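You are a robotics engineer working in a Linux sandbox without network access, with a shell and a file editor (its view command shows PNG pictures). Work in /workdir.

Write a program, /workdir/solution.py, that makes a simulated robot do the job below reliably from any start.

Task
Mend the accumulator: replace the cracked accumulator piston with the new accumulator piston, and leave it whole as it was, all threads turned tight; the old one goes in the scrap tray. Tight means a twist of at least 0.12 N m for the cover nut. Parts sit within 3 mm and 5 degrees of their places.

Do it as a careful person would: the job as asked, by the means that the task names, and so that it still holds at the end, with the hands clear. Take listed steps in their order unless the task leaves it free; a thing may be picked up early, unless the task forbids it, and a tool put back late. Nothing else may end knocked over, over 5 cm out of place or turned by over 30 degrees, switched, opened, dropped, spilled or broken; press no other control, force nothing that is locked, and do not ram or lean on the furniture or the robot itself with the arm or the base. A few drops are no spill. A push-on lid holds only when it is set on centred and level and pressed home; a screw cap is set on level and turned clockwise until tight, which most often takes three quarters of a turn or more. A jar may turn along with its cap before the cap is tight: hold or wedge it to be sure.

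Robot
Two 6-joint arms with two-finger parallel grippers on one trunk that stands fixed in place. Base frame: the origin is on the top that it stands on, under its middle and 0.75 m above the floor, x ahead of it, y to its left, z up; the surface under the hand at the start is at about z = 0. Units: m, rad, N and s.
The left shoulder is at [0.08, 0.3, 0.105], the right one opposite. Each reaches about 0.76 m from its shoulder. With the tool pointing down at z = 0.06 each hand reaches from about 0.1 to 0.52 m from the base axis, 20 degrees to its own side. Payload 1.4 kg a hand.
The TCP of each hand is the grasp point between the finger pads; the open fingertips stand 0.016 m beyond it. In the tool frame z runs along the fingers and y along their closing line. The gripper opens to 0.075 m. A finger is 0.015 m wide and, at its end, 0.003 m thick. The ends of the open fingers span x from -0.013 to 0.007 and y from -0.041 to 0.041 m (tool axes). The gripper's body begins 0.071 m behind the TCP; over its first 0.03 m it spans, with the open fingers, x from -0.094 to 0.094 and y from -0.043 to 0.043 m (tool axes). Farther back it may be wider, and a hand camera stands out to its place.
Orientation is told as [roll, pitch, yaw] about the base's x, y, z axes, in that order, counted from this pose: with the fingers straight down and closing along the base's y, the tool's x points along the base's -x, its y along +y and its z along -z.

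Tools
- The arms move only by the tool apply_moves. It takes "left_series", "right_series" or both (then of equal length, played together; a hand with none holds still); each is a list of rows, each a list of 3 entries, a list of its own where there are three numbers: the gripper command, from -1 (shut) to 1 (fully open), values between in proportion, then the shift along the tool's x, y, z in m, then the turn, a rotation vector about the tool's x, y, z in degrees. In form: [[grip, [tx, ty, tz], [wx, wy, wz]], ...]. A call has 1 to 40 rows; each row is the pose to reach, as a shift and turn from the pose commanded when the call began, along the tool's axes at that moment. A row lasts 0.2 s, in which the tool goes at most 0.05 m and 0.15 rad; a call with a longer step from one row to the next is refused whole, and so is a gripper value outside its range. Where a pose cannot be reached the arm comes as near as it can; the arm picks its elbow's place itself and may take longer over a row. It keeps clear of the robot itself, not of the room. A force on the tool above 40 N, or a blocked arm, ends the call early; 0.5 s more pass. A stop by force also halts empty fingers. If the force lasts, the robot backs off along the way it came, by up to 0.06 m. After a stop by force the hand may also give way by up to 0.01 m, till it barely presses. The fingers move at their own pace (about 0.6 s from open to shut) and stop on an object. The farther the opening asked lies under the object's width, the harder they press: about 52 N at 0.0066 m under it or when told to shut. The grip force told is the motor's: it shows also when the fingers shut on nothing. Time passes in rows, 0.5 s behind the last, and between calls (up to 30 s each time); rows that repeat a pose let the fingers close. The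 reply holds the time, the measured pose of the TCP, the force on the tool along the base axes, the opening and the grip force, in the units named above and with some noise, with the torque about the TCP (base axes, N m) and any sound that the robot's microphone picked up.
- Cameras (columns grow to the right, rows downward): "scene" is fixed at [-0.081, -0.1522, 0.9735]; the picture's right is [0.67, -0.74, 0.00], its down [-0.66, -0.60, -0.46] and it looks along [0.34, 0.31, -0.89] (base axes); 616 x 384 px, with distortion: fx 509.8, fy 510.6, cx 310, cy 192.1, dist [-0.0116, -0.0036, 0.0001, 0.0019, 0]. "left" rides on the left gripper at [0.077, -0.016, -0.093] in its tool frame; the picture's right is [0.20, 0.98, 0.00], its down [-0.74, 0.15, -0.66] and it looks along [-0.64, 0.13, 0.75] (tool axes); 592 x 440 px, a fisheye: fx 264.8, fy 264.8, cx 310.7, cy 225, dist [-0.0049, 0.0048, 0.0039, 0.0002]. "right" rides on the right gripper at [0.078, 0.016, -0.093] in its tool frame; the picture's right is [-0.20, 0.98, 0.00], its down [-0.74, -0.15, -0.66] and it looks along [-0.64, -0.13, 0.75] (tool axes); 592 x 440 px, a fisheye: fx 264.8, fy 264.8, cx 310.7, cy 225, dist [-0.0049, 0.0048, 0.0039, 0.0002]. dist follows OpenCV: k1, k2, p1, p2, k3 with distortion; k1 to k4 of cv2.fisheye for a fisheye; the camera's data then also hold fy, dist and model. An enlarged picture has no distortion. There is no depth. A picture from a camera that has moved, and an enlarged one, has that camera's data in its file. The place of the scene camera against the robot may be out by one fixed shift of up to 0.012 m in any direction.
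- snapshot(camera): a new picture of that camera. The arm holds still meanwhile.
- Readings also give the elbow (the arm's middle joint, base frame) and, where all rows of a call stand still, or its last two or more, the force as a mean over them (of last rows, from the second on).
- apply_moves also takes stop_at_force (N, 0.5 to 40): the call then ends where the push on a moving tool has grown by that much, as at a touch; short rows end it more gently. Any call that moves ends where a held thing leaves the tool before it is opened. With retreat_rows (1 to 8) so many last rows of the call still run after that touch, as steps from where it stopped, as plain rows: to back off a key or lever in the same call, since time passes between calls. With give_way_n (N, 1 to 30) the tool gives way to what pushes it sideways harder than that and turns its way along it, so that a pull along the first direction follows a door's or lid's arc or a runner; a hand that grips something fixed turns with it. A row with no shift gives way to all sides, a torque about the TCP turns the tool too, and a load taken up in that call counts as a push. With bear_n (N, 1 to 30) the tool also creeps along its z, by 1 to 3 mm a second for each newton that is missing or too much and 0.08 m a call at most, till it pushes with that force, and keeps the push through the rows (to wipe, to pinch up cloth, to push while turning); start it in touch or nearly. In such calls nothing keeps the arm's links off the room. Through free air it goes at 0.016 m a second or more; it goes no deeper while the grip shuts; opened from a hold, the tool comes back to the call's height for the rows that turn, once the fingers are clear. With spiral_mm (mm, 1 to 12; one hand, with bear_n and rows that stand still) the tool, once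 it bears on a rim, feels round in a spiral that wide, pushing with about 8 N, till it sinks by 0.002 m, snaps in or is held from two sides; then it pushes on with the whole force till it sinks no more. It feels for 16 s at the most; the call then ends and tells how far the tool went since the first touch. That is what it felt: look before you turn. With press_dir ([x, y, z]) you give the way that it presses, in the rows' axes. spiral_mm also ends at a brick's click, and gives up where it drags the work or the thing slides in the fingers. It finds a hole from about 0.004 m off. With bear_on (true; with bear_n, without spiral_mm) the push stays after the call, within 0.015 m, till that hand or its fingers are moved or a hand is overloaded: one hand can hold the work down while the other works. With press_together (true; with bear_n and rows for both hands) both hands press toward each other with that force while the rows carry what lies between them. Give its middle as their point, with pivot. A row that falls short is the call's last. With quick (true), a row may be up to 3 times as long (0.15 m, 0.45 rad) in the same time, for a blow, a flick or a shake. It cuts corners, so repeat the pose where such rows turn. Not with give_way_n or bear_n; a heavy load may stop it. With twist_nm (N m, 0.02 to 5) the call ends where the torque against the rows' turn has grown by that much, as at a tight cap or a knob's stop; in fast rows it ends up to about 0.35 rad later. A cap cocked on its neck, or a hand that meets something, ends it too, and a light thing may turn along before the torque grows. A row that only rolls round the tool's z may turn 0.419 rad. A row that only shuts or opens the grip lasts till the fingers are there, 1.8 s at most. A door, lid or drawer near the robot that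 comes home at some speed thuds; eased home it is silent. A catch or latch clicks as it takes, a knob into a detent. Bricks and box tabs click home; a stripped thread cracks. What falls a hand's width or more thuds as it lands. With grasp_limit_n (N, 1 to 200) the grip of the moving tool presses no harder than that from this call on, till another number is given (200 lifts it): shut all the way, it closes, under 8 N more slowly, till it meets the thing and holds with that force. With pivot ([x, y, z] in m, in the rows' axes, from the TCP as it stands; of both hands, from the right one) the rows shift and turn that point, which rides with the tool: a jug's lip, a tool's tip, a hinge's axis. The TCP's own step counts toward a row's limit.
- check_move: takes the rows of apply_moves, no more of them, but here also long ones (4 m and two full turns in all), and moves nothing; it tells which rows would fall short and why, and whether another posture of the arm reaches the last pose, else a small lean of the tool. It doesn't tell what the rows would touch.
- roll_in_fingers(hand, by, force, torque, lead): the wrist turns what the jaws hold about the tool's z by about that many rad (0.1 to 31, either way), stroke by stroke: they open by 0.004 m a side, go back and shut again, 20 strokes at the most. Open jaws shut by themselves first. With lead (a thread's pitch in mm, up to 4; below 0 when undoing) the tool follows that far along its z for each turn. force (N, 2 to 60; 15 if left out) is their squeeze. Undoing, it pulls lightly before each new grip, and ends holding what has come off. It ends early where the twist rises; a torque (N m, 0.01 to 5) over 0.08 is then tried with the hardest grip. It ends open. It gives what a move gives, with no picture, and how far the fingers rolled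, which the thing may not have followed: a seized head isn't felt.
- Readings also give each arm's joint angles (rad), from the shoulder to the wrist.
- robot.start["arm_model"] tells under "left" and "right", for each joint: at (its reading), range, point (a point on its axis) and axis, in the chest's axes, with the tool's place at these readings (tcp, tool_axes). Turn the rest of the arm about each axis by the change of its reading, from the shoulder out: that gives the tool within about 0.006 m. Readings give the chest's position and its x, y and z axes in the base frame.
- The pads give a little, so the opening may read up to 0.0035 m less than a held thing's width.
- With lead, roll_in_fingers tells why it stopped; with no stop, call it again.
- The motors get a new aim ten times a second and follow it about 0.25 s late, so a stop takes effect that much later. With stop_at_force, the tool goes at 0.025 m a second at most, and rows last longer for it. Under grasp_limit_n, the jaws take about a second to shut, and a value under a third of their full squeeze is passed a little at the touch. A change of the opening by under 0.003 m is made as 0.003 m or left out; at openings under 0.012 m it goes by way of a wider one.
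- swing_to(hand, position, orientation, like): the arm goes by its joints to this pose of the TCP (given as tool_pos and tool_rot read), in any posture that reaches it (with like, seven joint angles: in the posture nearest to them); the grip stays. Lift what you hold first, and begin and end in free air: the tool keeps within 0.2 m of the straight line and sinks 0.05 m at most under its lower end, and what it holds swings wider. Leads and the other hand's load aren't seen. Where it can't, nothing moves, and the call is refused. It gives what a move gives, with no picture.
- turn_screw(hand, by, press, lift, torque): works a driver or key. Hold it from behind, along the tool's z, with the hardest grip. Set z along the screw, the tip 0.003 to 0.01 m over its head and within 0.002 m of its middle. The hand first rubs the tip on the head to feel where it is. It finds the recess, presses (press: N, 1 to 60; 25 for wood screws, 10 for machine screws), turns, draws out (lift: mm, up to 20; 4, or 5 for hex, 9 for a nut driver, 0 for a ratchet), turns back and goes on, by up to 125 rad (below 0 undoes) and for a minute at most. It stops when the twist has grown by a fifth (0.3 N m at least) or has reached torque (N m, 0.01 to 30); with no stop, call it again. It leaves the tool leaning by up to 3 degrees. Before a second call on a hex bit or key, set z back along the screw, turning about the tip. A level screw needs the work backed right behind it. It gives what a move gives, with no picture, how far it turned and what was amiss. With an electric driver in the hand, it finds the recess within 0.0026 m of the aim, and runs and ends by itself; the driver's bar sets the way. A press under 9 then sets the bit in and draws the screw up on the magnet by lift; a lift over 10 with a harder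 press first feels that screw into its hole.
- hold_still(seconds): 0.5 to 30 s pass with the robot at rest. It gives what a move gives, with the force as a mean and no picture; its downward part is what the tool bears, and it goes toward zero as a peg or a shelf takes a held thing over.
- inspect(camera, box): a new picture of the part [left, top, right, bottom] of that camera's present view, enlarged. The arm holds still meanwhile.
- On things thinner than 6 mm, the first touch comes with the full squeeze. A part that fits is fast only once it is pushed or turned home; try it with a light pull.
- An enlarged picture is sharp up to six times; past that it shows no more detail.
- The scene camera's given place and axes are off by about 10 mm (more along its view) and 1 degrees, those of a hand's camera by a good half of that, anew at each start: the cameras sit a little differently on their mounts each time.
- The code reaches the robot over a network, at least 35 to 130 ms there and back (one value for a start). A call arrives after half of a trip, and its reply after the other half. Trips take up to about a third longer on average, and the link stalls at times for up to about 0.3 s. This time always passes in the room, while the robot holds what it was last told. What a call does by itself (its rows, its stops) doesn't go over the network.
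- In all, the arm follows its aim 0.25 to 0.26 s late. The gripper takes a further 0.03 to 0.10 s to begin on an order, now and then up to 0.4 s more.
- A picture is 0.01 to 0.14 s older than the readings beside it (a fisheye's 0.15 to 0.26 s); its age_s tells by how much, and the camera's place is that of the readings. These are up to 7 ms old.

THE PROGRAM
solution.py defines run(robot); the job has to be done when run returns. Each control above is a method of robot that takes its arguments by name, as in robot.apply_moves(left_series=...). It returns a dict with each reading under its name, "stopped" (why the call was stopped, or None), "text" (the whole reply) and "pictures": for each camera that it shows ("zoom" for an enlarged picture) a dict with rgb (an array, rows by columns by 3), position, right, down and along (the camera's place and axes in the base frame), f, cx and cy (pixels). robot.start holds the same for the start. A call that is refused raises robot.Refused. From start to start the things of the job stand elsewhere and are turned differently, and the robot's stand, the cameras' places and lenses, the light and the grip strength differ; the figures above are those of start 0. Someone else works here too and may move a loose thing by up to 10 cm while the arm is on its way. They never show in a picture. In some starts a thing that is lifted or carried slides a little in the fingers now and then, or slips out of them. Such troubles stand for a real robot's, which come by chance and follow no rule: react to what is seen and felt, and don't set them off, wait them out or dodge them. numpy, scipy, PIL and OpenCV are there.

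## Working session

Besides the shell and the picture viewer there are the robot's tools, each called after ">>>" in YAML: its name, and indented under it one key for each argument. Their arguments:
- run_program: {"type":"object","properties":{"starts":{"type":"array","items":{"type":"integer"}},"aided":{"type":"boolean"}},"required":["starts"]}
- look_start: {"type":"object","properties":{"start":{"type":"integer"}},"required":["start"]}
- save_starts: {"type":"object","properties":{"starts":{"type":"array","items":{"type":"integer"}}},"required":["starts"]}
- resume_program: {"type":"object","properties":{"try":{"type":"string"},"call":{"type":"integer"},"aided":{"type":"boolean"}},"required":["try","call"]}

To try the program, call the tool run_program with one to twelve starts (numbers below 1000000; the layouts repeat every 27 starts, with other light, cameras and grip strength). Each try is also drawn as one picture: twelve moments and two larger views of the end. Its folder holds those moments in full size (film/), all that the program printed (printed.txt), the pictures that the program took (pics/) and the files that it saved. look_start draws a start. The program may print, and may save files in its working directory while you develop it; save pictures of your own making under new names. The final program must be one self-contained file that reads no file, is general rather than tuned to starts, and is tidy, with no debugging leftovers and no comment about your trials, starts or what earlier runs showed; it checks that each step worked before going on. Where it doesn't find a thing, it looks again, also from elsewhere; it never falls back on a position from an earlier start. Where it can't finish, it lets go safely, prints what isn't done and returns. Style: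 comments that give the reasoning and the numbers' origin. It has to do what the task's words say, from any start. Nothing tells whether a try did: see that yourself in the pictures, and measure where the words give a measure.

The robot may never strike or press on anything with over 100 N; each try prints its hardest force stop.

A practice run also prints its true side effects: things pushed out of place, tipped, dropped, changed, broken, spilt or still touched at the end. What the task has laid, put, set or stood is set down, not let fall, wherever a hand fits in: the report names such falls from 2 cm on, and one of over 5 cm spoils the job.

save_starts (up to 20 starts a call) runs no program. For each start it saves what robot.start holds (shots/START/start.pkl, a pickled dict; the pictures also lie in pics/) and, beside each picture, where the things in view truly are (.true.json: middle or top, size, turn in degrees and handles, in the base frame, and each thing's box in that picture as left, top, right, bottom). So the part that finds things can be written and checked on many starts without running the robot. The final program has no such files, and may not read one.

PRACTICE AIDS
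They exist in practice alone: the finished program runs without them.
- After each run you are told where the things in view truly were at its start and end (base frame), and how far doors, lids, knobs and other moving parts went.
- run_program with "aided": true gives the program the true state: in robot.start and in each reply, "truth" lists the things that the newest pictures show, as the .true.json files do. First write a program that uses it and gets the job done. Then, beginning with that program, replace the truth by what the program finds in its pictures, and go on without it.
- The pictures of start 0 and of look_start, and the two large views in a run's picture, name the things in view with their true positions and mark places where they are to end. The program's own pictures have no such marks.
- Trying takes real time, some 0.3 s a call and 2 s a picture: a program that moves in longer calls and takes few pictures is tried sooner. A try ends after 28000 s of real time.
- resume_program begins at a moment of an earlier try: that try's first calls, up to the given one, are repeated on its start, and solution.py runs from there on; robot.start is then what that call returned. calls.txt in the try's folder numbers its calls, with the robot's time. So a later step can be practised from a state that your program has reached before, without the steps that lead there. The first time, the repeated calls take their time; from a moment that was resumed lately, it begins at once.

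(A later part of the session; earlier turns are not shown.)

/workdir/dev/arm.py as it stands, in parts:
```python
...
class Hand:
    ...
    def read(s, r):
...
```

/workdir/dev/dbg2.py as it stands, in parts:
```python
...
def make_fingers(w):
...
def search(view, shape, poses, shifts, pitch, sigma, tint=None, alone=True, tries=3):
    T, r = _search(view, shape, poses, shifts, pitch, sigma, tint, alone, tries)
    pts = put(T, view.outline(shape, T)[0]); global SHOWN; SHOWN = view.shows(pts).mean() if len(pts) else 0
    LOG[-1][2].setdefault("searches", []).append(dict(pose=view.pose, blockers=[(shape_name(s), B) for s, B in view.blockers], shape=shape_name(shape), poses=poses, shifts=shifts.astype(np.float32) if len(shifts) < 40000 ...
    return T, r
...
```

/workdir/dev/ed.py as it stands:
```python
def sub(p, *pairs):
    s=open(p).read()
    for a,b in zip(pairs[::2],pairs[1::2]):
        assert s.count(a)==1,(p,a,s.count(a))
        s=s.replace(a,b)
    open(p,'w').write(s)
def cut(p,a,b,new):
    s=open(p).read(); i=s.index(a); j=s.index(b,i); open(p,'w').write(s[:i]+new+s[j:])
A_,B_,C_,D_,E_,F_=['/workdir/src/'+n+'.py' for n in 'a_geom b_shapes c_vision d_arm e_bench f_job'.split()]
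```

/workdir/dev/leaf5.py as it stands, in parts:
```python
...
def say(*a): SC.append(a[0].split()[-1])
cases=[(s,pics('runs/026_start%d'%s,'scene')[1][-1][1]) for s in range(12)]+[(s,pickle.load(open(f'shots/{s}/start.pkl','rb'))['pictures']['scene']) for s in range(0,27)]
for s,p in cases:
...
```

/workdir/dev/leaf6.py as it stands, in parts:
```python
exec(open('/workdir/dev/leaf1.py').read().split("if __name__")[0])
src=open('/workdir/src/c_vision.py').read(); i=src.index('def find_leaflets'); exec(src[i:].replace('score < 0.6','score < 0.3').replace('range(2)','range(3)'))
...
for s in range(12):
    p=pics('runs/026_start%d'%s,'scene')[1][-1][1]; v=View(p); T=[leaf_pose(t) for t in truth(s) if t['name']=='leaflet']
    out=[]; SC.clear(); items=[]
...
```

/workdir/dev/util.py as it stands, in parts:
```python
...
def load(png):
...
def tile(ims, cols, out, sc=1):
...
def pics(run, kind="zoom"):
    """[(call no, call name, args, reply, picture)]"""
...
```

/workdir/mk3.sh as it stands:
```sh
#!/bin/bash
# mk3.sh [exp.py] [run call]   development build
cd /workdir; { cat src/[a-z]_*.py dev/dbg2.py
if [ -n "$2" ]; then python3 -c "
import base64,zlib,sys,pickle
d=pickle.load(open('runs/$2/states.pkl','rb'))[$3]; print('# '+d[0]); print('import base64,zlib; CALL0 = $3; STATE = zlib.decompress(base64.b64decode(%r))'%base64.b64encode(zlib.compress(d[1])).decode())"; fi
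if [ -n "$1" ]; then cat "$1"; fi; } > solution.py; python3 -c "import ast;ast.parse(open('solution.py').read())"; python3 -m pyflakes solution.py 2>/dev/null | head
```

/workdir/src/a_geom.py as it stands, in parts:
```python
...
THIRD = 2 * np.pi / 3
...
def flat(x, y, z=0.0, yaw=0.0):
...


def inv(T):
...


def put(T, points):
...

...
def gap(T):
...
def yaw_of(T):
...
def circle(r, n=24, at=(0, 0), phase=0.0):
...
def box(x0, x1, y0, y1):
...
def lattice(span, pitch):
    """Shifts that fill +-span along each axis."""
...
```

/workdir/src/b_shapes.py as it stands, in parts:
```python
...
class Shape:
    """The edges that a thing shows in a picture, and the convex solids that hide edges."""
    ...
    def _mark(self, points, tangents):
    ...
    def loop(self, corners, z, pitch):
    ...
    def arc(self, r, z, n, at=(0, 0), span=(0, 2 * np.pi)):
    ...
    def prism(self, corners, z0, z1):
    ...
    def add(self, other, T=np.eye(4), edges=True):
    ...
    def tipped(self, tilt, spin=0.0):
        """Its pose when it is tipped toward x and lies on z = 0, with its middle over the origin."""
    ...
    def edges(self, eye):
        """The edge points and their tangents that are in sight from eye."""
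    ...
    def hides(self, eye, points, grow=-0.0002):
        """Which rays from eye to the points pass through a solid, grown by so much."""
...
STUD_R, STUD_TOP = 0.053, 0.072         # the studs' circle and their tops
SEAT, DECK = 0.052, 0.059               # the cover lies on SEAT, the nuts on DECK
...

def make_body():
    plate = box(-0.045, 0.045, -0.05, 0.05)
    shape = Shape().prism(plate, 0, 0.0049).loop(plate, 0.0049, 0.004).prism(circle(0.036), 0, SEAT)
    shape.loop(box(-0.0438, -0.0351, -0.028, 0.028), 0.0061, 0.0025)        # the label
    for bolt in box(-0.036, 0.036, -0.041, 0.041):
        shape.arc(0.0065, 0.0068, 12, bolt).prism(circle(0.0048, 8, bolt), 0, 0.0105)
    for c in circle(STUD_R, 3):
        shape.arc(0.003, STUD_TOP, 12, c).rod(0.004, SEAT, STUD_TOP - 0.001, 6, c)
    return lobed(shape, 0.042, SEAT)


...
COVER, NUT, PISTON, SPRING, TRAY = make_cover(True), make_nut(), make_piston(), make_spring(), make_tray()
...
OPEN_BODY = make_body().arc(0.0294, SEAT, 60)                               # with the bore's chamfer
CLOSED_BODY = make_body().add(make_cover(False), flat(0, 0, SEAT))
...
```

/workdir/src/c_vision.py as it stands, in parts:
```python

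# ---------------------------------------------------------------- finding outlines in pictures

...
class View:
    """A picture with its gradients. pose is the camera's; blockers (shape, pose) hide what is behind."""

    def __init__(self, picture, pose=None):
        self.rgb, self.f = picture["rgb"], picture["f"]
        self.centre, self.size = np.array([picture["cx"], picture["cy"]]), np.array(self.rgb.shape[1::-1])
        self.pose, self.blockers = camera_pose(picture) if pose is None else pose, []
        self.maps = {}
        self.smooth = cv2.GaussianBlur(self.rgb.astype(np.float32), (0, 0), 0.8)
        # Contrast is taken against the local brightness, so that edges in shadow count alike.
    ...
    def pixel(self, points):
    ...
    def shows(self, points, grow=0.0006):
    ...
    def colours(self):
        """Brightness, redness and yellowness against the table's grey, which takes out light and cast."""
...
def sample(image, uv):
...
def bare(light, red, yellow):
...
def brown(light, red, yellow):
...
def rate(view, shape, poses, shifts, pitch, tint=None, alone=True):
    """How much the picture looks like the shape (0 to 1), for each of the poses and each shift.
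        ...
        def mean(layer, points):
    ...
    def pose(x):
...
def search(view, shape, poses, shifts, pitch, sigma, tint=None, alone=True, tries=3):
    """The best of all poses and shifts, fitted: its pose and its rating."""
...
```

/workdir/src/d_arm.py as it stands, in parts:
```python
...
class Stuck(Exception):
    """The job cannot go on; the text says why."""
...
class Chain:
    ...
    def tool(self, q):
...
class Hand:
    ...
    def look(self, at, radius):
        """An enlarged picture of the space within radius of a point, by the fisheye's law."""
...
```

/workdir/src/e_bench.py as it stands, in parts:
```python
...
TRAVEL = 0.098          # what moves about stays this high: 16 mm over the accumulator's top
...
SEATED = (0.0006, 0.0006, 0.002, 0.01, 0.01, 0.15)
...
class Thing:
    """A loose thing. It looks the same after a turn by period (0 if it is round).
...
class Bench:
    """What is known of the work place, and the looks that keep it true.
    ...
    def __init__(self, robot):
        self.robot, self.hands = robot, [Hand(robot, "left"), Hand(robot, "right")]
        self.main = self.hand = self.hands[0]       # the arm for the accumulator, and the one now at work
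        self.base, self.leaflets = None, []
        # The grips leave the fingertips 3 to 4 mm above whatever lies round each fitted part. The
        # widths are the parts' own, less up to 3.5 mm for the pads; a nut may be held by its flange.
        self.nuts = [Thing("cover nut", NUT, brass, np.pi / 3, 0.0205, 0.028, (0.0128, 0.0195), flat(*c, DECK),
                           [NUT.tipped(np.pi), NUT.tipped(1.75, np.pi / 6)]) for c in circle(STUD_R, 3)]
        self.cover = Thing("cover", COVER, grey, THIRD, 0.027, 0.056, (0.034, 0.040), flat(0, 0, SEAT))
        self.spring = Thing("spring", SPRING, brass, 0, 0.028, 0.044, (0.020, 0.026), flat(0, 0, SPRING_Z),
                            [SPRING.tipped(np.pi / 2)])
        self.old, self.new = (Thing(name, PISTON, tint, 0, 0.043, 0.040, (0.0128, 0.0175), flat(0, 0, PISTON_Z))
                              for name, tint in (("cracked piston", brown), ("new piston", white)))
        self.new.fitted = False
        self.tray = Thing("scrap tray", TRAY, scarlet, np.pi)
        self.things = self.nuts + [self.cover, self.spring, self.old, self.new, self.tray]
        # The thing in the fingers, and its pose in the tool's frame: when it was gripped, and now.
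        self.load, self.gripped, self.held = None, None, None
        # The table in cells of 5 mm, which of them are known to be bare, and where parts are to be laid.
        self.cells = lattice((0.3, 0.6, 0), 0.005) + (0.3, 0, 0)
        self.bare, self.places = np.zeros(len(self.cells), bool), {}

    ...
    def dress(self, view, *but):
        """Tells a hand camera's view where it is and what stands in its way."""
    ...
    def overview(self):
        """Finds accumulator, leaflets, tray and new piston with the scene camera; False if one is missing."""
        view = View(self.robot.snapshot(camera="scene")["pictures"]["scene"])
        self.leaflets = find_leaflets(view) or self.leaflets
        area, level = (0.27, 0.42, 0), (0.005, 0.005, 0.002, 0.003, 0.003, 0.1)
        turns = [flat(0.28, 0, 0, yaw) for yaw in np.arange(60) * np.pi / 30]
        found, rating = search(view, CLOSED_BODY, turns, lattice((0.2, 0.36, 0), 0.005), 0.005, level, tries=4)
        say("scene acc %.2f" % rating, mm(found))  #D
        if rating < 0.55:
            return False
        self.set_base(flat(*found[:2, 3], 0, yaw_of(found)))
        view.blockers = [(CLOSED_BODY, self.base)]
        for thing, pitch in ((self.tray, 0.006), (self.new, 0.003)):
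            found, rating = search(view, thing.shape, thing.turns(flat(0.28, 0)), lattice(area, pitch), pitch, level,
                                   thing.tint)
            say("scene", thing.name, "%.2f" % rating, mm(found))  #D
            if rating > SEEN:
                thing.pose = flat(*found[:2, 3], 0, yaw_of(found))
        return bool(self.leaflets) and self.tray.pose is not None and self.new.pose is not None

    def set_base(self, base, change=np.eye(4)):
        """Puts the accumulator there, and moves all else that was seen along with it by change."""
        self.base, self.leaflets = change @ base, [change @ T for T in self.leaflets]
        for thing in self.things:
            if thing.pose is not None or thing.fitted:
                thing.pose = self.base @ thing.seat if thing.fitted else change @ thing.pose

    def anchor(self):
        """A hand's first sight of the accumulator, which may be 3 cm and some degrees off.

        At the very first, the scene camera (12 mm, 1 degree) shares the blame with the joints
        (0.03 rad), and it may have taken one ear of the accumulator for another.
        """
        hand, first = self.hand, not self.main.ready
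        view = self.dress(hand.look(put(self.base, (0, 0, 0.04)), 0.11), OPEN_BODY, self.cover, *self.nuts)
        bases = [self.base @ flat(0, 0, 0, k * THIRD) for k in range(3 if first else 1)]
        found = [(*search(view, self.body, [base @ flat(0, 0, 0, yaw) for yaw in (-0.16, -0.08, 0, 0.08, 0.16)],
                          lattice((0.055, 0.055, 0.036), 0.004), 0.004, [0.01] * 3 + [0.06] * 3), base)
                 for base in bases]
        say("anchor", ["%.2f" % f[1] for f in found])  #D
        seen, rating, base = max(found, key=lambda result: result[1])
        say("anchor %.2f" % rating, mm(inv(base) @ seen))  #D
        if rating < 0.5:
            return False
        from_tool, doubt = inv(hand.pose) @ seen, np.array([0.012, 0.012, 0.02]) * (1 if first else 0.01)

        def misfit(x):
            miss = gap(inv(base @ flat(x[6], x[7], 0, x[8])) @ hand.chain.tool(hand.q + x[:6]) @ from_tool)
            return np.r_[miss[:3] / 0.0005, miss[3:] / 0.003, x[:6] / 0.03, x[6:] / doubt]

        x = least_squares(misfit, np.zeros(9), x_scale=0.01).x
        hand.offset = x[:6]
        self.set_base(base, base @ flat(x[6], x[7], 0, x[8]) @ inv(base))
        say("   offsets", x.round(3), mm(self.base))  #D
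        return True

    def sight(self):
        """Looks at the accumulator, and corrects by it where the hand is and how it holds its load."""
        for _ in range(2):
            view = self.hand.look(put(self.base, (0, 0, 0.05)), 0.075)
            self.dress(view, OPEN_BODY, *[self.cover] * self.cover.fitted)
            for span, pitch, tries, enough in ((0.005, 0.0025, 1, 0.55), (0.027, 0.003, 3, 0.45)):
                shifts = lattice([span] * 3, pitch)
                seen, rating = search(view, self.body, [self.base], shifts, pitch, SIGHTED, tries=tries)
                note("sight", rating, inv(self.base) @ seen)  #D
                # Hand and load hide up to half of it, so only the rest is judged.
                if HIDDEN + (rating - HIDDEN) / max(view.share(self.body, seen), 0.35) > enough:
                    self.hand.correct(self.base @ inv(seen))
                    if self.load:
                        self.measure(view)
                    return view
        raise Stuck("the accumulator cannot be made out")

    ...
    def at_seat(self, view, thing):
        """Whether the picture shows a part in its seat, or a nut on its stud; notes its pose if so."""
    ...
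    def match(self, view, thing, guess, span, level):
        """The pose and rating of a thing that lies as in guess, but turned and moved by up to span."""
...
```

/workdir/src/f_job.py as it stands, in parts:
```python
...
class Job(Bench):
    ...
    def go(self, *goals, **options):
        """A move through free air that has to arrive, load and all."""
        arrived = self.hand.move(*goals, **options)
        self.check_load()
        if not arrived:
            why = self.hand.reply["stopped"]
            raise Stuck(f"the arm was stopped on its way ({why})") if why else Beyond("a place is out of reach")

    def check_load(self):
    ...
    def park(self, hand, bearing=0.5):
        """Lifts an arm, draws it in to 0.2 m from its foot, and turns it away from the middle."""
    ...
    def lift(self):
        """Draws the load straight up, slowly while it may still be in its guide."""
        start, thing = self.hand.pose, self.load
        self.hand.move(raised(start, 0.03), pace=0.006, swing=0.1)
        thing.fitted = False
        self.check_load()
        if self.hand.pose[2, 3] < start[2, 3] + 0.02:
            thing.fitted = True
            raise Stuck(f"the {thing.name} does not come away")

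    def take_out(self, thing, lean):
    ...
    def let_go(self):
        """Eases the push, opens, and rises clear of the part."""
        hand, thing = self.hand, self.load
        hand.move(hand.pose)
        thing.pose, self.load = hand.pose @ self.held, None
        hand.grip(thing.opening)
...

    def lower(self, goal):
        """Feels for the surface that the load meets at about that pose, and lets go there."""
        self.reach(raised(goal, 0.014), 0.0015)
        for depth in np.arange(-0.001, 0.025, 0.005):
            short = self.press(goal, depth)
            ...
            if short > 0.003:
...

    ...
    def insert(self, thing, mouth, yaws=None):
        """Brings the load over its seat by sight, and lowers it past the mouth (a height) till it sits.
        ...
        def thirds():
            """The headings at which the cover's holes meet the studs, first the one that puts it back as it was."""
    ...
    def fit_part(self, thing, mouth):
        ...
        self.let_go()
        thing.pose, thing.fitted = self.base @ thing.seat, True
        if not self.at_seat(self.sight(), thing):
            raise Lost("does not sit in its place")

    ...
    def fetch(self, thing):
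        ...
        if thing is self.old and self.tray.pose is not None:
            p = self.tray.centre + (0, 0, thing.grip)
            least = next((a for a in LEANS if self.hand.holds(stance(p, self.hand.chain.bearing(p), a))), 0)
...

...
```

```bash
cd /workdir; python3 - <<'EOF'
exec(open('/workdir/dev/ed.py').read())
sub(F_, '''        thing.fitted = False
        self.check_load()
        if self.hand.pose[2, 3] < start[2, 3] + 0.02:
            thing.fitted = True
            raise Stuck(f"the {thing.name} does not come away")
''','''        self.check_load()
        if self.hand.pose[2, 3] < start[2, 3] + 0.02:
            raise Stuck(f"the {thing.name} does not come away")
        thing.fitted = False
''',
'''        thing.pose, thing.fitted = self.base @ thing.seat, True
        if not self.at_seat(self.sight(), thing):
''','''        thing.pose = self.base @ thing.seat
        thing.fitted = self.at_seat(self.sight(), thing)
        if not thing.fitted:
''',
'''    def lower(self, goal):
        """Feels for the surface that the load meets at about that pose, and lets go there."""''',
'''    def lower(self, goal, most=0.025):
        """Feels for the surface that the load meets at that pose or up to most below it, and lets go there."""''',
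'np.arange(-0.001, 0.025, 0.005)','np.arange(-0.001, most, 0.005)',
'p = self.tray.centre + (0, 0, thing.grip)','p = self.tray.centre + (0, 0, thing.grip + 0.012)')
cut(F_, '        hand, thing = self.hand, self.load\n        if thing and', '\n\ndef run', '''        troubles = Stuck, Lost, self.robot.Refused
        for put_away in (self.lay, lambda _: self.lower(self.hand.pose, TRAVEL + 0.03)):
            if self.load and not self.load.fitted:
                with suppress(*troubles):
                    put_away(self.load)
        with suppress(*troubles):
            if self.load:
                self.let_go()
            self.park(self.hand)
''')
EOF
./mk3.sh
cat > dev/off.py <<'EOF'
# offline replay helpers: rebuild views of logged searches
import sys, glob, os; sys.path.insert(0,'/workdir/dev')
from util import *
for f in sorted(glob.glob('/workdir/src/[a-f]_*.py')): exec(open(f).read())
np.set_printoptions(precision=4, suppress=True, linewidth=170)
def mm(T): return " ".join("%.1f" % x for x in np.r_[T[:3, 3] * 1000, np.degrees(gap(T)[3:])])
def say(*a): pass
def note(*a): pass
def shape_of(n): return make_fingers(n) if isinstance(n,float) else globals()[n]
def view_of(pic, s):
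    v=View(pic, s['pose']); v.blockers=[(shape_of(n),T) for n,T in s['blockers']]; return v
def draw(view, items, scale=1.5):
    im = cv2.resize(view.rgb, None, fx=scale, fy=scale, interpolation=cv2.INTER_CUBIC)
    for shape, T, col in items:
        P, D = shape.edges(put(inv(T), view.pose[:3, 3]))
        for u in view.pixel(put(T, P)):
            if np.abs(u).max() < 5000: cv2.circle(im, tuple((((u + .5) * scale - .5) * 16).astype(int).tolist()), 14, col, -1, cv2.LINE_AA, 4)
    return im
EOF
cat > dev/t1.py <<'EOF'
exec(open('/workdir/dev/off.py').read())
import time
nut=Thing("cover nut", NUT, brass, np.pi / 3, 0.0205, 0.028, (0.0128, 0.0195), None, [NUT.tipped(np.pi), NUT.tipped(1.75, np.pi / 6)])
def test(run, lo, hi, most=8):
    L,P=pics('runs/'+run); n=0
    for i,p in P:
        if not lo<=i<=hi: continue
        for s in L[i][2].get('searches',[])[:1]:
            if s['shape']=='NUT' and s['tint'] and s['alone'] and s['rating']>.45:
                v=view_of(p,s); out=[]; t0=time.time()
                for rest in (np.eye(4),*nut.falls):
                    T,r=Bench.match(None,v,nut,flat(*s['T'][:2,3],0,0)@rest,0.02,0); out.append('%.2f z%.1f'%(r,put(T,NUT.middle)[2]*1000))
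                print(run,i,'old %.2f'%s['rating'],out,'%.1fs'%(time.time()-t0),flush=True); n+=1
        if n>=most: break
test('022_start9',220,280,12)
for r in ('025_start1','025_start6','025_start13'): test(r,0,2000,6)
EOF
python3 dev/t1.py
```

```text
022_start9 224 old 0.69 ['0.69 z6.5', '0.81 z4.0', '0.61 z8.4'] 1.5s
022_start9 227 old 0.55 ['0.54 z6.2', '0.86 z0.7', '0.67 z7.1'] 2.0s
022_start9 229 old 0.61 ['0.58 z5.4', '0.91 z1.1', '0.66 z7.1'] 1.8s
022_start9 236 old 0.72 ['0.69 z6.9', '0.80 z4.5', '0.56 z8.7'] 1.4s
022_start9 239 old 0.61 ['0.45 z5.9', '0.90 z1.6', '0.64 z6.8'] 2.1s
022_start9 241 old 0.63 ['0.51 z4.0', '0.86 z1.1', '0.62 z6.6'] 2.1s
022_start9 244 old 0.71 ['0.70 z6.3', '0.82 z4.2', '0.58 z8.4'] 1.4s
022_start9 247 old 0.61 ['0.45 z6.3', '0.87 z1.4', '0.65 z8.0'] 1.9s
022_start9 249 old 0.63 ['0.50 z4.6', '0.89 z1.2', '0.61 z6.6'] 1.6s
022_start9 256 old 0.69 ['0.68 z6.3', '0.81 z4.2', '0.58 z8.5'] 1.3s
022_start9 259 old 0.64 ['0.47 z5.7', '0.83 z0.8', '0.49 z8.6'] 1.9s
022_start9 261 old 0.66 ['0.55 z4.9', '0.87 z1.5', '0.66 z7.3'] 1.6s
025_start1 136 old 0.91 ['0.91 z8.0', '0.62 z5.5', '0.50 z8.0'] 1.7s
025_start1 248 old 0.88 ['0.88 z5.3', '0.50 z4.9', '0.52 z7.3'] 1.8s
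025_start1 361 old 0.90 ['0.90 z4.7', '0.57 z4.4', '0.50 z9.0'] 1.8s
025_start1 527 old 0.93 ['0.93 z5.2', '0.82 z5.4', '0.56 z7.4'] 1.4s
025_start1 530 old 0.95 ['0.94 z5.9', '0.55 z3.8', '0.50 z7.4'] 2.2s
025_start1 532 old 0.91 ['0.91 z6.1', '0.64 z6.0', '0.57 z8.7'] 2.0s
025_start6 137 old 0.90 ['0.90 z6.1', '0.58 z5.1', '0.56 z9.1'] 2.3s
025_start6 250 old 0.90 ['0.90 z5.8', '0.67 z5.6', '0.55 z8.1'] 2.2s
025_start6 354 old 0.89 ['0.89 z6.2', '0.61 z5.4', '0.56 z7.8'] 2.1s
025_start6 542 old 0.88 ['0.88 z4.4', '0.73 z4.9', '0.54 z8.1'] 1.6s
025_start6 545 old 0.90 ['0.90 z3.6', '0.63 z3.4', '0.54 z7.6'] 2.1s
025_start6 548 old 0.89 ['0.89 z3.3', '0.62 z3.5', '0.58 z9.6'] 1.8s
025_start13 139 old 0.89 ['0.89 z5.0', '0.62 z4.8', '0.58 z7.6'] 2.0s
025_start13 252 old 0.89 ['0.89 z5.0', '0.69 z6.7', '0.51 z7.7'] 2.0s
025_start13 365 old 0.88 ['0.88 z4.2', '0.63 z5.3', '0.57 z7.7'] 2.0s
025_start13 540 old 0.91 ['0.90 z4.3', '0.74 z5.0', '0.60 z8.6'] 1.5s
025_start13 543 old 0.91 ['0.91 z2.9', '0.65 z6.0', '0.54 z7.2'] 1.9s
025_start13 545 old 0.88 ['0.88 z2.6', '0.63 z5.6', '0.56 z5.4'] 2.0s
```

```bash
cd /workdir; cat > dev/t2.py <<'EOF'
exec(open('/workdir/dev/off.py').read())
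import time
for run in sorted(glob.glob('runs/025_*'))+sorted(glob.glob('runs/022_*')):
    L,P=pics(run)
    for i,p in P[:8]:
        S=[s for s in L[i][2].get('searches',[]) if s['shape']=='CLOSED_BODY' and len(s['poses'])==5]
        if S:
            s=S[0]; v=view_of(p,s); t0=time.time()
            out=[search(v,CLOSED_BODY,[T@flat(0,0,0,k*THIRD) for T in s['poses']],lattice((0.055, 0.055, 0.036), 0.004),0.004,[0.01]*3+[0.06]*3)[1] for k in range(3)]
            print(run,i,np.round(out,2),'%.1fs'%(time.time()-t0),flush=True); break
EOF
python3 dev/t2.py
```

```text
runs/025_start1 13 [0.66 0.52 0.55] 5.3s
runs/025_start11 13 [0.72 0.57 0.59] 5.1s
runs/025_start12 13 [0.58 0.69 0.56] 5.1s
runs/025_start13 13 [0.73 0.63 0.61] 4.8s
runs/025_start15 13 [0.76 0.64 0.61] 5.0s
runs/025_start18 14 [0.68 0.68 0.65] 5.1s
runs/025_start2 14 [0.76 0.65 0.67] 5.1s
runs/025_start3 14 [0.67 0.6  0.6 ] 4.8s
runs/025_start4 14 [0.76 0.63 0.65] 5.0s
runs/025_start6 13 [0.7  0.58 0.61] 5.1s
runs/025_start7 14 [0.75 0.66 0.67] 5.0s
runs/025_start8 14 [0.82 0.66 0.64] 5.1s
runs/022_start0 13 [0.71 0.59 0.6 ] 4.7s
runs/022_start10 14 [0.76 0.67 0.66] 4.8s
runs/022_start14 14 [0.66 0.68 0.58] 5.0s
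runs/022_start22 14 [0.77 0.63 0.64] 5.0s
runs/022_start5 13 [0.72 0.62 0.63] 5.0s
runs/022_start9 14 [0.7  0.54 0.53] 5.0s
```

```bash
cd /workdir; cat > dev/t3.py <<'EOF'
exec(open('/workdir/dev/off.py').read())
FOOT=Shape(); FOOT.solids=CLOSED_BODY.solids; low=CLOSED_BODY.points[:,2]<0.01; FOOT._mark(CLOSED_BODY.points[low],CLOSED_BODY.tangents[low])
def plate(v,T):
    P=lattice((0.04,0.045,0),0.0025)+(0,0,0.005); P=P[np.linalg.norm(P[:,:2],axis=1)>0.047]
    P=put(T,P[~CLOSED_BODY.hides(put(inv(T),v.pose[:3,3]),P)]); P=P[v.shows(P)]
    return sample(brown(*v.colours()),v.pixel(P)[None]).mean(), 1-sample(bare(*v.colours()),v.pixel(P)[None]).mean()
ims=[]
for run in sorted(glob.glob('runs/025_*'))+sorted(glob.glob('runs/022_*')):
    L,P=pics(run)
    for i,p in P[:8]:
        S=[s for s in L[i][2].get('searches',[]) if s['shape']=='CLOSED_BODY' and len(s['poses'])==5]
        if S:
            s=S[0]; v=view_of(p,s); Ts=[s['T']@flat(0,0,0,k*THIRD) for k in range(3)]
            print(run,i,np.round([rate(v,FOOT,[T],np.zeros((1,3)),0.003)[0,0] for T in Ts],2),*np.round([plate(v,T) for T in Ts],2).T,flush=True)
            if run[-2:] in ('18','14','12'): ims.append(draw(v,[(FOOT,Ts[0],(0,255,0))],1.2))
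            break
tile(ims,3,'v/a.png',1)
for s in range(27):
    p=pics('runs/026_start%d'%s,'scene')[1][-1][1] if s<12 else pickle.load(open(f'shots/{s}/start.pkl','rb'))['pictures']['scene']
    v=View(p); turns = [flat(0.28, 0, 0, yaw) for yaw in np.arange(60) * np.pi / 30]
    F,r=search(v, CLOSED_BODY, turns, lattice((0.2, 0.36, 0), 0.005), 0.005, (0.005, 0.005, 0.002, 0.003, 0.003, 0.1), tries=4)
    Ts=[F@flat(0,0,0,k*THIRD) for k in range(3)]
    print(s,'%.2f yaw %.0f'%(r,np.degrees(yaw_of(F))),np.round([rate(v,FOOT,[T],np.zeros((1,3)),0.003)[0,0] for T in Ts],2),*np.round([plate(v,T) for T in Ts],2).T,flush=True)
EOF
python3 dev/t3.py
```

```text
runs/025_start1 13 [0.94 0.2  0.22] [0.81 0.45 0.18] [0.88 0.47 0.22]
runs/025_start11 13 [0.92 0.26 0.25] [0.52 0.18 0.16] [0.78 0.53 0.22]
runs/025_start12 13 [0.35 0.87 0.24] [0.24 0.74 0.41] [0.27 0.83 0.47]
runs/025_start13 13 [0.94 0.29 0.29] [0.64 0.23 0.15] [0.82 0.38 0.17]
runs/025_start15 13 [0.95 0.24 0.37] [0.54 0.21 0.17] [0.85 0.54 0.17]
runs/025_start18 14 [0.82 0.19 0.17] [0.68 0.23 0.1 ] [0.87 0.39 0.1 ]
runs/025_start2 14 [0.96 0.19 0.37] [0.77 0.41 0.18] [0.82 0.52 0.19]
runs/025_start3 14 [0.79 0.18 0.29] [0.57 0.18 0.11] [0.84 0.47 0.15]
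runs/025_start4 14 [0.95 0.25 0.37] [0.54 0.16 0.16] [0.86 0.52 0.16]
runs/025_start6 13 [0.95 0.25 0.37] [0.53 0.16 0.16] [0.83 0.5  0.19]
runs/025_start7 14 [0.95 0.25 0.38] [0.59 0.19 0.16] [0.87 0.51 0.16]
runs/025_start8 14 [0.95 0.28 0.31] [0.56 0.16 0.17] [0.87 0.47 0.29]
runs/022_start0 13 [0.94 0.26 0.41] [0.64 0.27 0.17] [0.88 0.53 0.2 ]
runs/022_start10 14 [0.94 0.4  0.19] [0.66 0.16 0.39] [0.91 0.16 0.51]
runs/022_start14 14 [0.71 0.24 0.23] [0.59 0.12 0.15] [0.74 0.12 0.24]
runs/022_start22 14 [0.92 0.27 0.24] [0.52 0.16 0.14] [0.78 0.48 0.14]
runs/022_start5 13 [0.92 0.23 0.33] [0.57 0.15 0.08] [0.81 0.49 0.09]
runs/022_start9 14 [0.84 0.27 0.19] [0.51 0.2  0.18] [0.88 0.21 0.35]
0 0.74 yaw 1 [0.69 0.27 0.2 ] [0.92 0.48 0.62] [0.99 0.48 0.65]
1 0.77 yaw 1 [0.65 0.3  0.25] [0.89 0.54 0.72] [0.92 0.53 0.72]
2 0.81 yaw -1 [0.77 0.25 0.29] [0.89 0.78 0.48] [0.89 0.77 0.47]
3 0.67 yaw 1 [0.51 0.3  0.23] [0.6  0.34 0.24] [0.96 0.59 0.59]
4 0.79 yaw 1 [0.68 0.24 0.19] [0.92 0.41 0.59] [0.98 0.4  0.61]
5 0.77 yaw 1 [0.66 0.34 0.22] [0.89 0.51 0.71] [0.95 0.51 0.71]
6 0.75 yaw 0 [0.68 0.32 0.23] [0.88 0.63 0.73] [1.   0.64 0.78]
7 0.80 yaw -0 [0.7  0.25 0.38] [0.9  0.77 0.62] [0.91 0.79 0.62]
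8 0.81 yaw -0 [0.72 0.34 0.4 ] [0.89 0.68 0.66] [0.93 0.69 0.66]
9 0.81 yaw -45 [0.73 0.31 0.38] [0.81 0.74 0.6 ] [0.92 0.74 0.61]
10 0.76 yaw -0 [0.71 0.19 0.26] [0.83 0.59 0.45] [0.95 0.71 0.64]
11 0.87 yaw -1 [0.75 0.37 0.32] [0.87 0.64 0.74] [0.92 0.61 0.75]
12 0.80 yaw -120 [0.39 0.7  0.35] [0.71 0.87 0.67] [0.72 0.92 0.67]
13 0.65 yaw -1 [0.68 0.38 0.35] [0.69 0.47 0.5 ] [1.   0.67 0.67]
14 0.79 yaw -0 [0.7  0.24 0.21] [0.92 0.35 0.63] [0.98 0.35 0.64]
15 0.80 yaw -1 [0.68 0.41 0.41] [0.78 0.68 0.62] [0.81 0.67 0.62]
16 0.81 yaw 1 [0.71 0.23 0.26] [0.72 0.63 0.41] [0.78 0.62 0.39]
17 0.81 yaw 0 [0.73 0.26 0.28] [0.89 0.39 0.62] [0.98 0.39 0.65]
18 0.78 yaw 0 [0.66 0.26 0.23] [0.87 0.55 0.64] [0.99 0.55 0.68]
19 0.81 yaw 1 [0.74 0.32 0.34] [0.81 0.71 0.57] [0.92 0.7  0.61]
20 0.79 yaw -1 [0.67 0.32 0.19] [0.83 0.7  0.69] [0.95 0.69 0.76]
21 0.85 yaw 1 [0.7  0.37 0.4 ] [0.87 0.61 0.52] [0.9  0.6  0.52]
22 0.76 yaw -1 [0.67 0.29 0.21] [0.9  0.46 0.7 ] [0.95 0.46 0.7 ]
23 0.79 yaw 0 [0.73 0.33 0.28] [0.86 0.63 0.61] [0.9  0.62 0.62]
24 0.84 yaw 1 [0.73 0.36 0.39] [0.96 0.6  0.55] [0.96 0.59 0.54]
25 0.79 yaw -0 [0.67 0.37 0.39] [0.78 0.64 0.61] [0.85 0.66 0.6 ]
26 0.79 yaw 1 [0.67 0.26 0.24] [0.87 0.51 0.64] [1.   0.5  0.68]
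```

View /workdir/v/a.png

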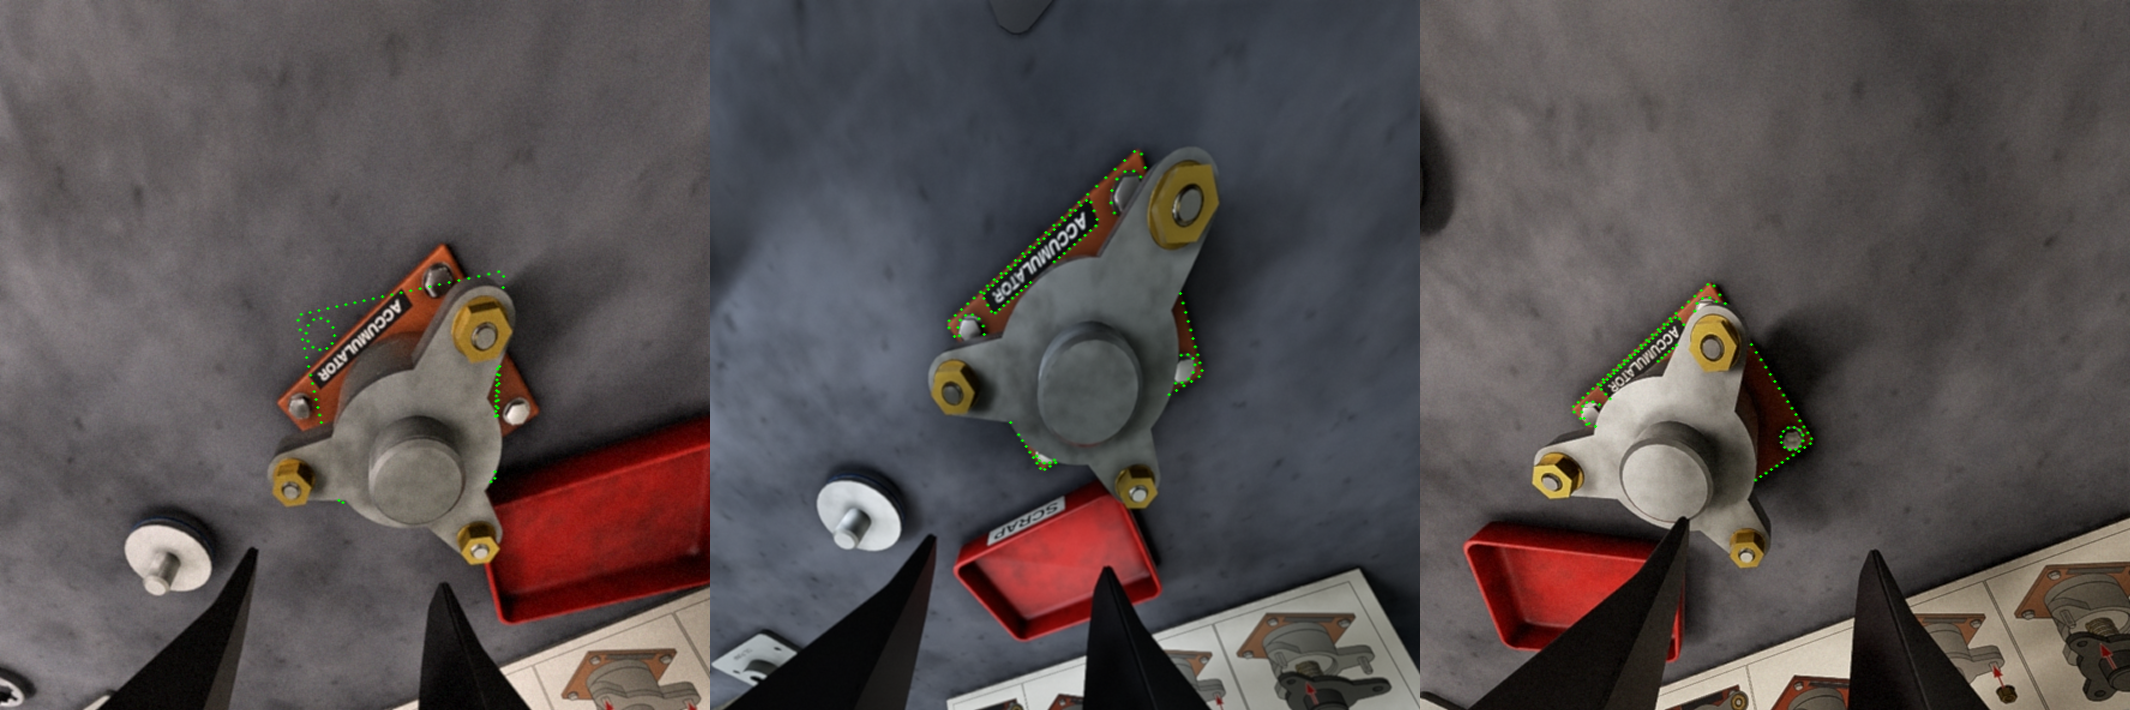

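```bash
cd /workdir; python3 - <<'EOF'
exec(open('/workdir/dev/ed.py').read())
cut(B_, 'def make_body():', '    for c in circle(STUD_R, 3):\n        shape.arc(0.003', '''def make_plate():
    plate = box(-0.045, 0.045, -0.05, 0.05)
    shape = Shape().prism(plate, 0, 0.0049).loop(plate, 0.0049, 0.004)
    shape.loop(box(-0.0438, -0.0351, -0.028, 0.028), 0.0061, 0.0025)        # the label
    for bolt in box(-0.036, 0.036, -0.041, 0.041):
        shape.arc(0.0065, 0.0068, 12, bolt).prism(circle(0.0048, 8, bolt), 0, 0.0105)
    return shape


def make_body():
    shape = make_plate().prism(circle(0.036), 0, SEAT)
''')
sub(B_, '''flat(0, 0, SEAT))
# A leaflet''','''flat(0, 0, SEAT))
PLATE = make_plate().add(CLOSED_BODY, edges=False)                          # all that tells the three ears apart
# A leaflet''')
sub(E_, '''        self.set_base(flat(*found[:2, 3], 0, yaw_of(found)))
''','''        thirds = [found @ flat(0, 0, 0, k * THIRD) for k in range(3)]
        found = thirds[rate(view, PLATE, thirds, np.zeros((1, 3)), 0.003).argmax()]
        self.set_base(flat(*found[:2, 3], 0, yaw_of(found)))
''')
cut(E_, '    def set_base(self', '    def sight(self', '''    def set_base(self, base, change=np.eye(4)):
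        """Puts the accumulator there, and moves all else that was seen by change."""
        self.base, self.leaflets = base, [change @ T for T in self.leaflets]
        for thing in self.things:
            if thing.fitted or thing.pose is not None:
                thing.pose = base @ thing.seat if thing.fitted else change @ thing.pose

    def anchor(self):
        """A hand's first sight of the accumulator, which may be 3 cm and some degrees off.

        The joints are to blame (0.03 rad), and for the first hand also the scene camera (12 mm and
        1 degree), so the difference is shared between them in that proportion.
        """
        hand, base = self.hand, self.base
        view = self.dress(hand.look(put(base, (0, 0, 0.04)), 0.11), OPEN_BODY, self.cover, *self.nuts)
        turns = [base @ flat(0, 0, 0, yaw) for yaw in (-0.16, -0.08, 0, 0.08, 0.16)]
        seen, rating = search(view, self.body, turns, lattice((0.055, 0.055, 0.036), 0.004), 0.004,
                              [0.01] * 3 + [0.06] * 3, tries=4)
        say("anchor %.2f" % rating, mm(inv(base) @ seen))  #D
        if rating < 0.5:
            return False
        from_tool, doubt = inv(hand.pose) @ seen, np.array([0.012, 0.012, 0.02]) * (1 if hand is self.main else 0.01)

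        def moved(x):
            return base @ flat(x[6], x[7], 0, x[8])

        def misfit(x):
            miss = gap(inv(moved(x)) @ hand.chain.tool(hand.q + x[:6]) @ from_tool)
            return np.r_[miss[:3] / 0.0005, miss[3:] / 0.003, x[:6] / 0.03, x[6:] / doubt]

        x = least_squares(misfit, np.zeros(9), x_scale=0.01).x
        hand.offset = x[:6]
        self.set_base(moved(x), moved(x) @ inv(base))
        say("   offsets", x.round(3), mm(self.base))  #D
        return True

''')
EOF
cat > dev/t4.py <<'EOF'
exec(open('/workdir/dev/off.py').read())
L,P=pics('runs/022_start9'); P=dict(P); ims=[]
for i in (224,227,229):
    s=L[i][2]['searches'][0]; v=view_of(P[i],s)
    nut=Thing("cover nut", NUT, brass, np.pi / 3)
    T,r=Bench.match(None,v,nut,flat(*s['T'][:2,3],0,0)@NUT.tipped(np.pi),0.02,0); print(r,mm(T))
    u=v.pixel(put(T,NUT.middle)); k=5 if i!=224 else 14; im=draw(v,[(NUT,T,(0,255,0))],k); c=(u*k).astype(int); im=np.pad(im,((330,330),(330,330),(0,0))); ims.append(im[c[1]:c[1]+660,c[0]:c[0]+660])
tile(ims,3,'v/a.png',1)
EOF
python3 dev/t4.py
```

```text
0.8120318055152893 312.8 327.0 9.5 -5.8 179.9 -0.1
0.8552293181419373 315.8 326.4 6.1 -12.2 179.6 0.9
0.9145787954330444 315.3 326.0 6.6 12.8 -179.5 -0.7
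```

View /workdir/v/a.png

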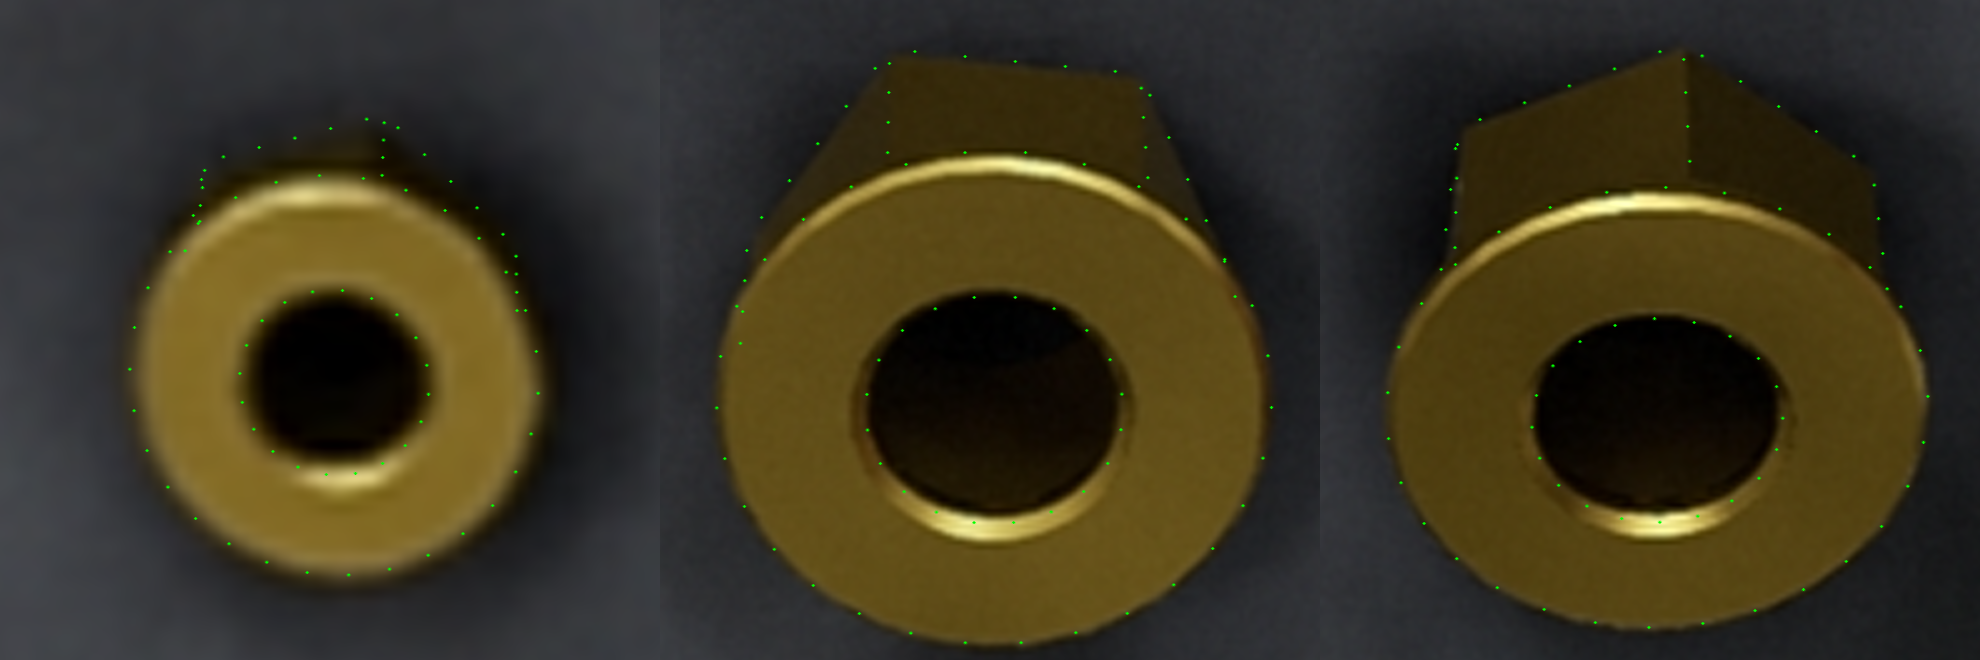

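```bash
cd /workdir; cat > dev/t5.py <<'EOF'
exec(open('/workdir/dev/off.py').read())
class R: start=pickle.load(open('/workdir/shots/1/start.pkl','rb'))
import time
for run in ('025_start1','025_start3','025_start13'):
    L,P=pics('runs/'+run); P=dict(P); done=set()
    for i,p in P.items():
        S=L[i][2].get('searches',[])
        if len(S)==2 and S[0]['shape'] in('OPEN_BODY','CLOSED_BODY') and S[1]['sigma']==SEATED:
            key=(S[0]['shape'],S[1]['shape'])
            if key in done: continue
            done.add(key); b=Bench(R); b.base=S[0]['poses'][0]
            v=view_of(p,S[1]); v.blockers=v.blockers+[(shape_of(S[1]['shape']),S[1]['T'])]
            b.dress=lambda view,*but: view
            out=[]
            for t in ([b.cover,b.spring,b.old,b.new] if key[0]=='OPEN_BODY' else [b.nuts[0]]):
                rs=[max(b.match(v,t,flat(*b.base[:2,3],z,yaw_of(b.base))@rest,0.06,z)[1] for rest in (np.eye(4),*t.falls)) for z in (0.005,SEAT,DECK,STUD_TOP)]
                out.append((t.name,np.round(rs,2).tolist()))
            R_=[]; note=lambda tag,r,T: R_.append('%s %.2f'%(tag,r))
            v.blockers=v.blockers[:-1]
            if key[0]=='OPEN_BODY':
                for t in (b.cover,b.spring,b.new): b.at_seat(v,t)
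            note=lambda *a:0
            print(run,i,key,out,R_,flush=True)
EOF
python3 dev/t5.py
```

```text
025_start1 28 ('CLOSED_BODY', 'NUT') [('cover nut', [0.13, 0.31, 0.56, 0.6])] []
025_start1 365 ('CLOSED_BODY', 'COVER') [('cover nut', [0.21, 0.16, 0.16, 0.15])] []
025_start1 390 ('OPEN_BODY', 'SPRING') [('cover', [0.25, 0.32, 0.36, 0.29]), ('spring', [0.19, 0.35, 0.43, 0.64]), ('cracked piston', [0.18, 0.46, 0.59, 0.6]), ('new piston', [0.12, 0.26, 0.23, 0.27])] ['seat cover 0.53', 'seat spring 0.70', 'seat new piston 0.41']
025_start1 412 ('OPEN_BODY', 'STEM') [('cover', [0.23, 0.32, 0.29, 0.28]), ('spring', [0.19, 0.3, 0.31, 0.43]), ('cracked piston', [0.14, 0.47, 0.46, 0.42]), ('new piston', [0.12, 0.22, 0.23, 0.25])] ['seat cover 0.56', 'seat spring 0.18', 'seat new piston 0.81']
025_start1 523 ('OPEN_BODY', 'COVER') [('cover', [0.28, 0.59, 0.34, 0.3]), ('spring', [0.22, 0.15, 0.15, 0.15]), ('cracked piston', [0.2, 0.13, 0.13, 0.11]), ('new piston', [0.14, 0.24, 0.23, 0.22])] ['seat cover 0.74', 'seat spring 0.09', 'seat new piston 0.25']
025_start3 29 ('CLOSED_BODY', 'NUT') [('cover nut', [0.15, 0.27, 0.52, 0.63])] []
025_start3 366 ('CLOSED_BODY', 'COVER') [('cover nut', [0.17, 0.16, 0.14, 0.16])] []
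025_start3 389 ('OPEN_BODY', 'SPRING') [('cover', [0.25, 0.31, 0.38, 0.27]), ('spring', [0.21, 0.39, 0.43, 0.57]), ('cracked piston', [0.16, 0.47, 0.62, 0.58]), ('new piston', [0.12, 0.24, 0.25, 0.26])] ['seat cover 0.57', 'seat spring 0.65', 'seat new piston 0.24']
025_start3 411 ('OPEN_BODY', 'STEM') [('cover', [0.24, 0.34, 0.4, 0.29]), ('spring', [0.25, 0.3, 0.33, 0.3]), ('cracked piston', [0.14, 0.57, 0.44, 0.4]), ('new piston', [0.13, 0.2, 0.21, 0.22])] ['seat cover 0.60', 'seat spring 0.26', 'seat new piston 0.84']
025_start3 510 ('OPEN_BODY', 'COVER') [('cover', [0.26, 0.6, 0.4, 0.36]), ('spring', [0.24, 0.25, 0.28, 0.28]), ('cracked piston', [0.18, 0.24, 0.26, 0.21]), ('new piston', [0.15, 0.24, 0.27, 0.21])] ['seat cover 0.74', 'seat spring 0.08', 'seat new piston 0.25']
025_start13 28 ('CLOSED_BODY', 'NUT') [('cover nut', [0.15, 0.43, 0.51, 0.6])] []
025_start13 369 ('CLOSED_BODY', 'COVER') [('cover nut', [0.13, 0.17, 0.19, 0.18])] []
025_start13 393 ('OPEN_BODY', 'SPRING') [('cover', [0.2, 0.38, 0.38, 0.3]), ('spring', [0.16, 0.37, 0.44, 0.61]), ('cracked piston', [0.14, 0.42, 0.54, 0.59]), ('new piston', [0.13, 0.23, 0.27, 0.31])] ['seat cover 0.57', 'seat spring 0.66', 'seat new piston 0.40']
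025_start13 418 ('OPEN_BODY', 'STEM') [('cover', [0.2, 0.36, 0.37, 0.31]), ('spring', [0.14, 0.52, 0.5, 0.38]), ('cracked piston', [0.17, 0.44, 0.46, 0.44]), ('new piston', [0.13, 0.21, 0.24, 0.23])] ['seat cover 0.53', 'seat spring 0.20', 'seat new piston 0.74']
025_start13 536 ('OPEN_BODY', 'COVER') [('cover', [0.21, 0.65, 0.35, 0.35]), ('spring', [0.17, 0.14, 0.14, 0.12]), ('cracked piston', [0.15, 0.13, 0.12, 0.13]), ('new piston', [0.12, 0.23, 0.25, 0.23])] ['seat cover 0.77', 'seat spring 0.09', 'seat new piston 0.25']
```

```bash
cd /workdir; for k in "cracked piston" "new piston" "spring" "cover [0-9]" "scrap tray"; do echo "$k:"; grep -h "spot $k" runs/025_*/trace.txt | grep -o "[01]\.[0-9][0-9]/" | tr -d / | sort | tr '\n' ' '; echo; done; for k in "cracked piston" "new piston" "spring" "cover [0-9]"; do echo "seat $k:"; grep -h "seat $k" runs/025_*/trace.txt | grep -o "[01]\.[0-9][0-9]/" | tr -d / | sort | tr '\n' ' '; echo; done;  grep -h "seat cover nut" runs/025_*/trace.txt | grep -o "[01]\.[0-9][0-9]/" | tr -d / | sort | head -30 | tr '\n' ' '
```

```text
cracked piston:
0.78 0.81 0.81 0.82 0.83 0.83 0.84 0.85 0.85 0.86 
new piston:
0.00 0.02 0.73 0.77 0.78 0.80 0.80 0.80 0.81 0.81 0.81 0.81 0.82 0.82 0.82 0.85 0.85 0.86 0.86 0.87 0.87 0.88 0.88 0.88 0.89 0.89 0.89 0.90 0.90 0.90 0.91 0.92 0.93 
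spring:
0.84 0.85 0.85 0.85 0.86 0.86 0.86 0.87 0.87 0.87 0.88 0.88 0.88 0.88 0.88 0.88 0.88 0.88 0.89 0.89 0.89 0.90 0.90 0.90 0.90 0.90 0.90 0.91 0.91 0.91 0.91 0.97 0.97 0.97 0.97 0.97 0.97 0.97 0.98 0.98 0.98 
cover [0-9]:
0.12 0.16 0.71 0.73 0.74 0.75 0.76 0.76 0.77 0.77 0.77 0.78 0.79 0.79 0.79 0.79 0.80 0.81 0.81 0.81 0.82 0.82 0.83 0.83 0.84 0.85 0.85 0.85 0.85 0.86 0.86 0.86 0.86 0.87 0.89 0.89 0.90 0.90 0.90 0.91 0.91 0.91 0.91 0.92 
scrap tray:
0.54 0.72 0.77 0.78 0.79 0.79 0.79 0.79 0.79 0.80 0.81 0.81 0.81 0.82 0.84 0.84 0.84 0.85 0.85 0.85 0.85 0.85 0.86 0.86 0.87 0.87 0.87 0.87 0.88 0.89 0.91 0.96 
seat cracked piston:
0.68 0.74 0.77 0.81 0.81 0.81 0.82 0.83 0.84 0.84 0.85 
seat new piston:
0.68 0.72 0.76 0.77 0.78 0.81 0.83 0.83 0.85 0.85 
seat spring:
0.56 0.57 0.60 0.60 0.60 0.60 0.65 0.66 0.66 0.67 0.68 0.69 0.69 0.71 0.72 0.74 0.74 0.76 0.77 0.82 0.82 
seat cover [0-9]:
0.72 0.72 0.73 0.74 0.74 0.75 0.75 0.76 0.76 0.76 0.76 0.76 0.76 0.77 0.77 0.77 0.77 0.78 0.78 0.78 
0.20 0.23 0.26 0.49 0.51 0.53 0.56 0.56 0.56 0.57 0.58 0.58 0.58 0.58 0.58 0.58 0.59 0.60 0.60 0.60 0.60 0.60 0.60 0.60 0.60 0.60 0.61 0.61 0.61 0.61 
```

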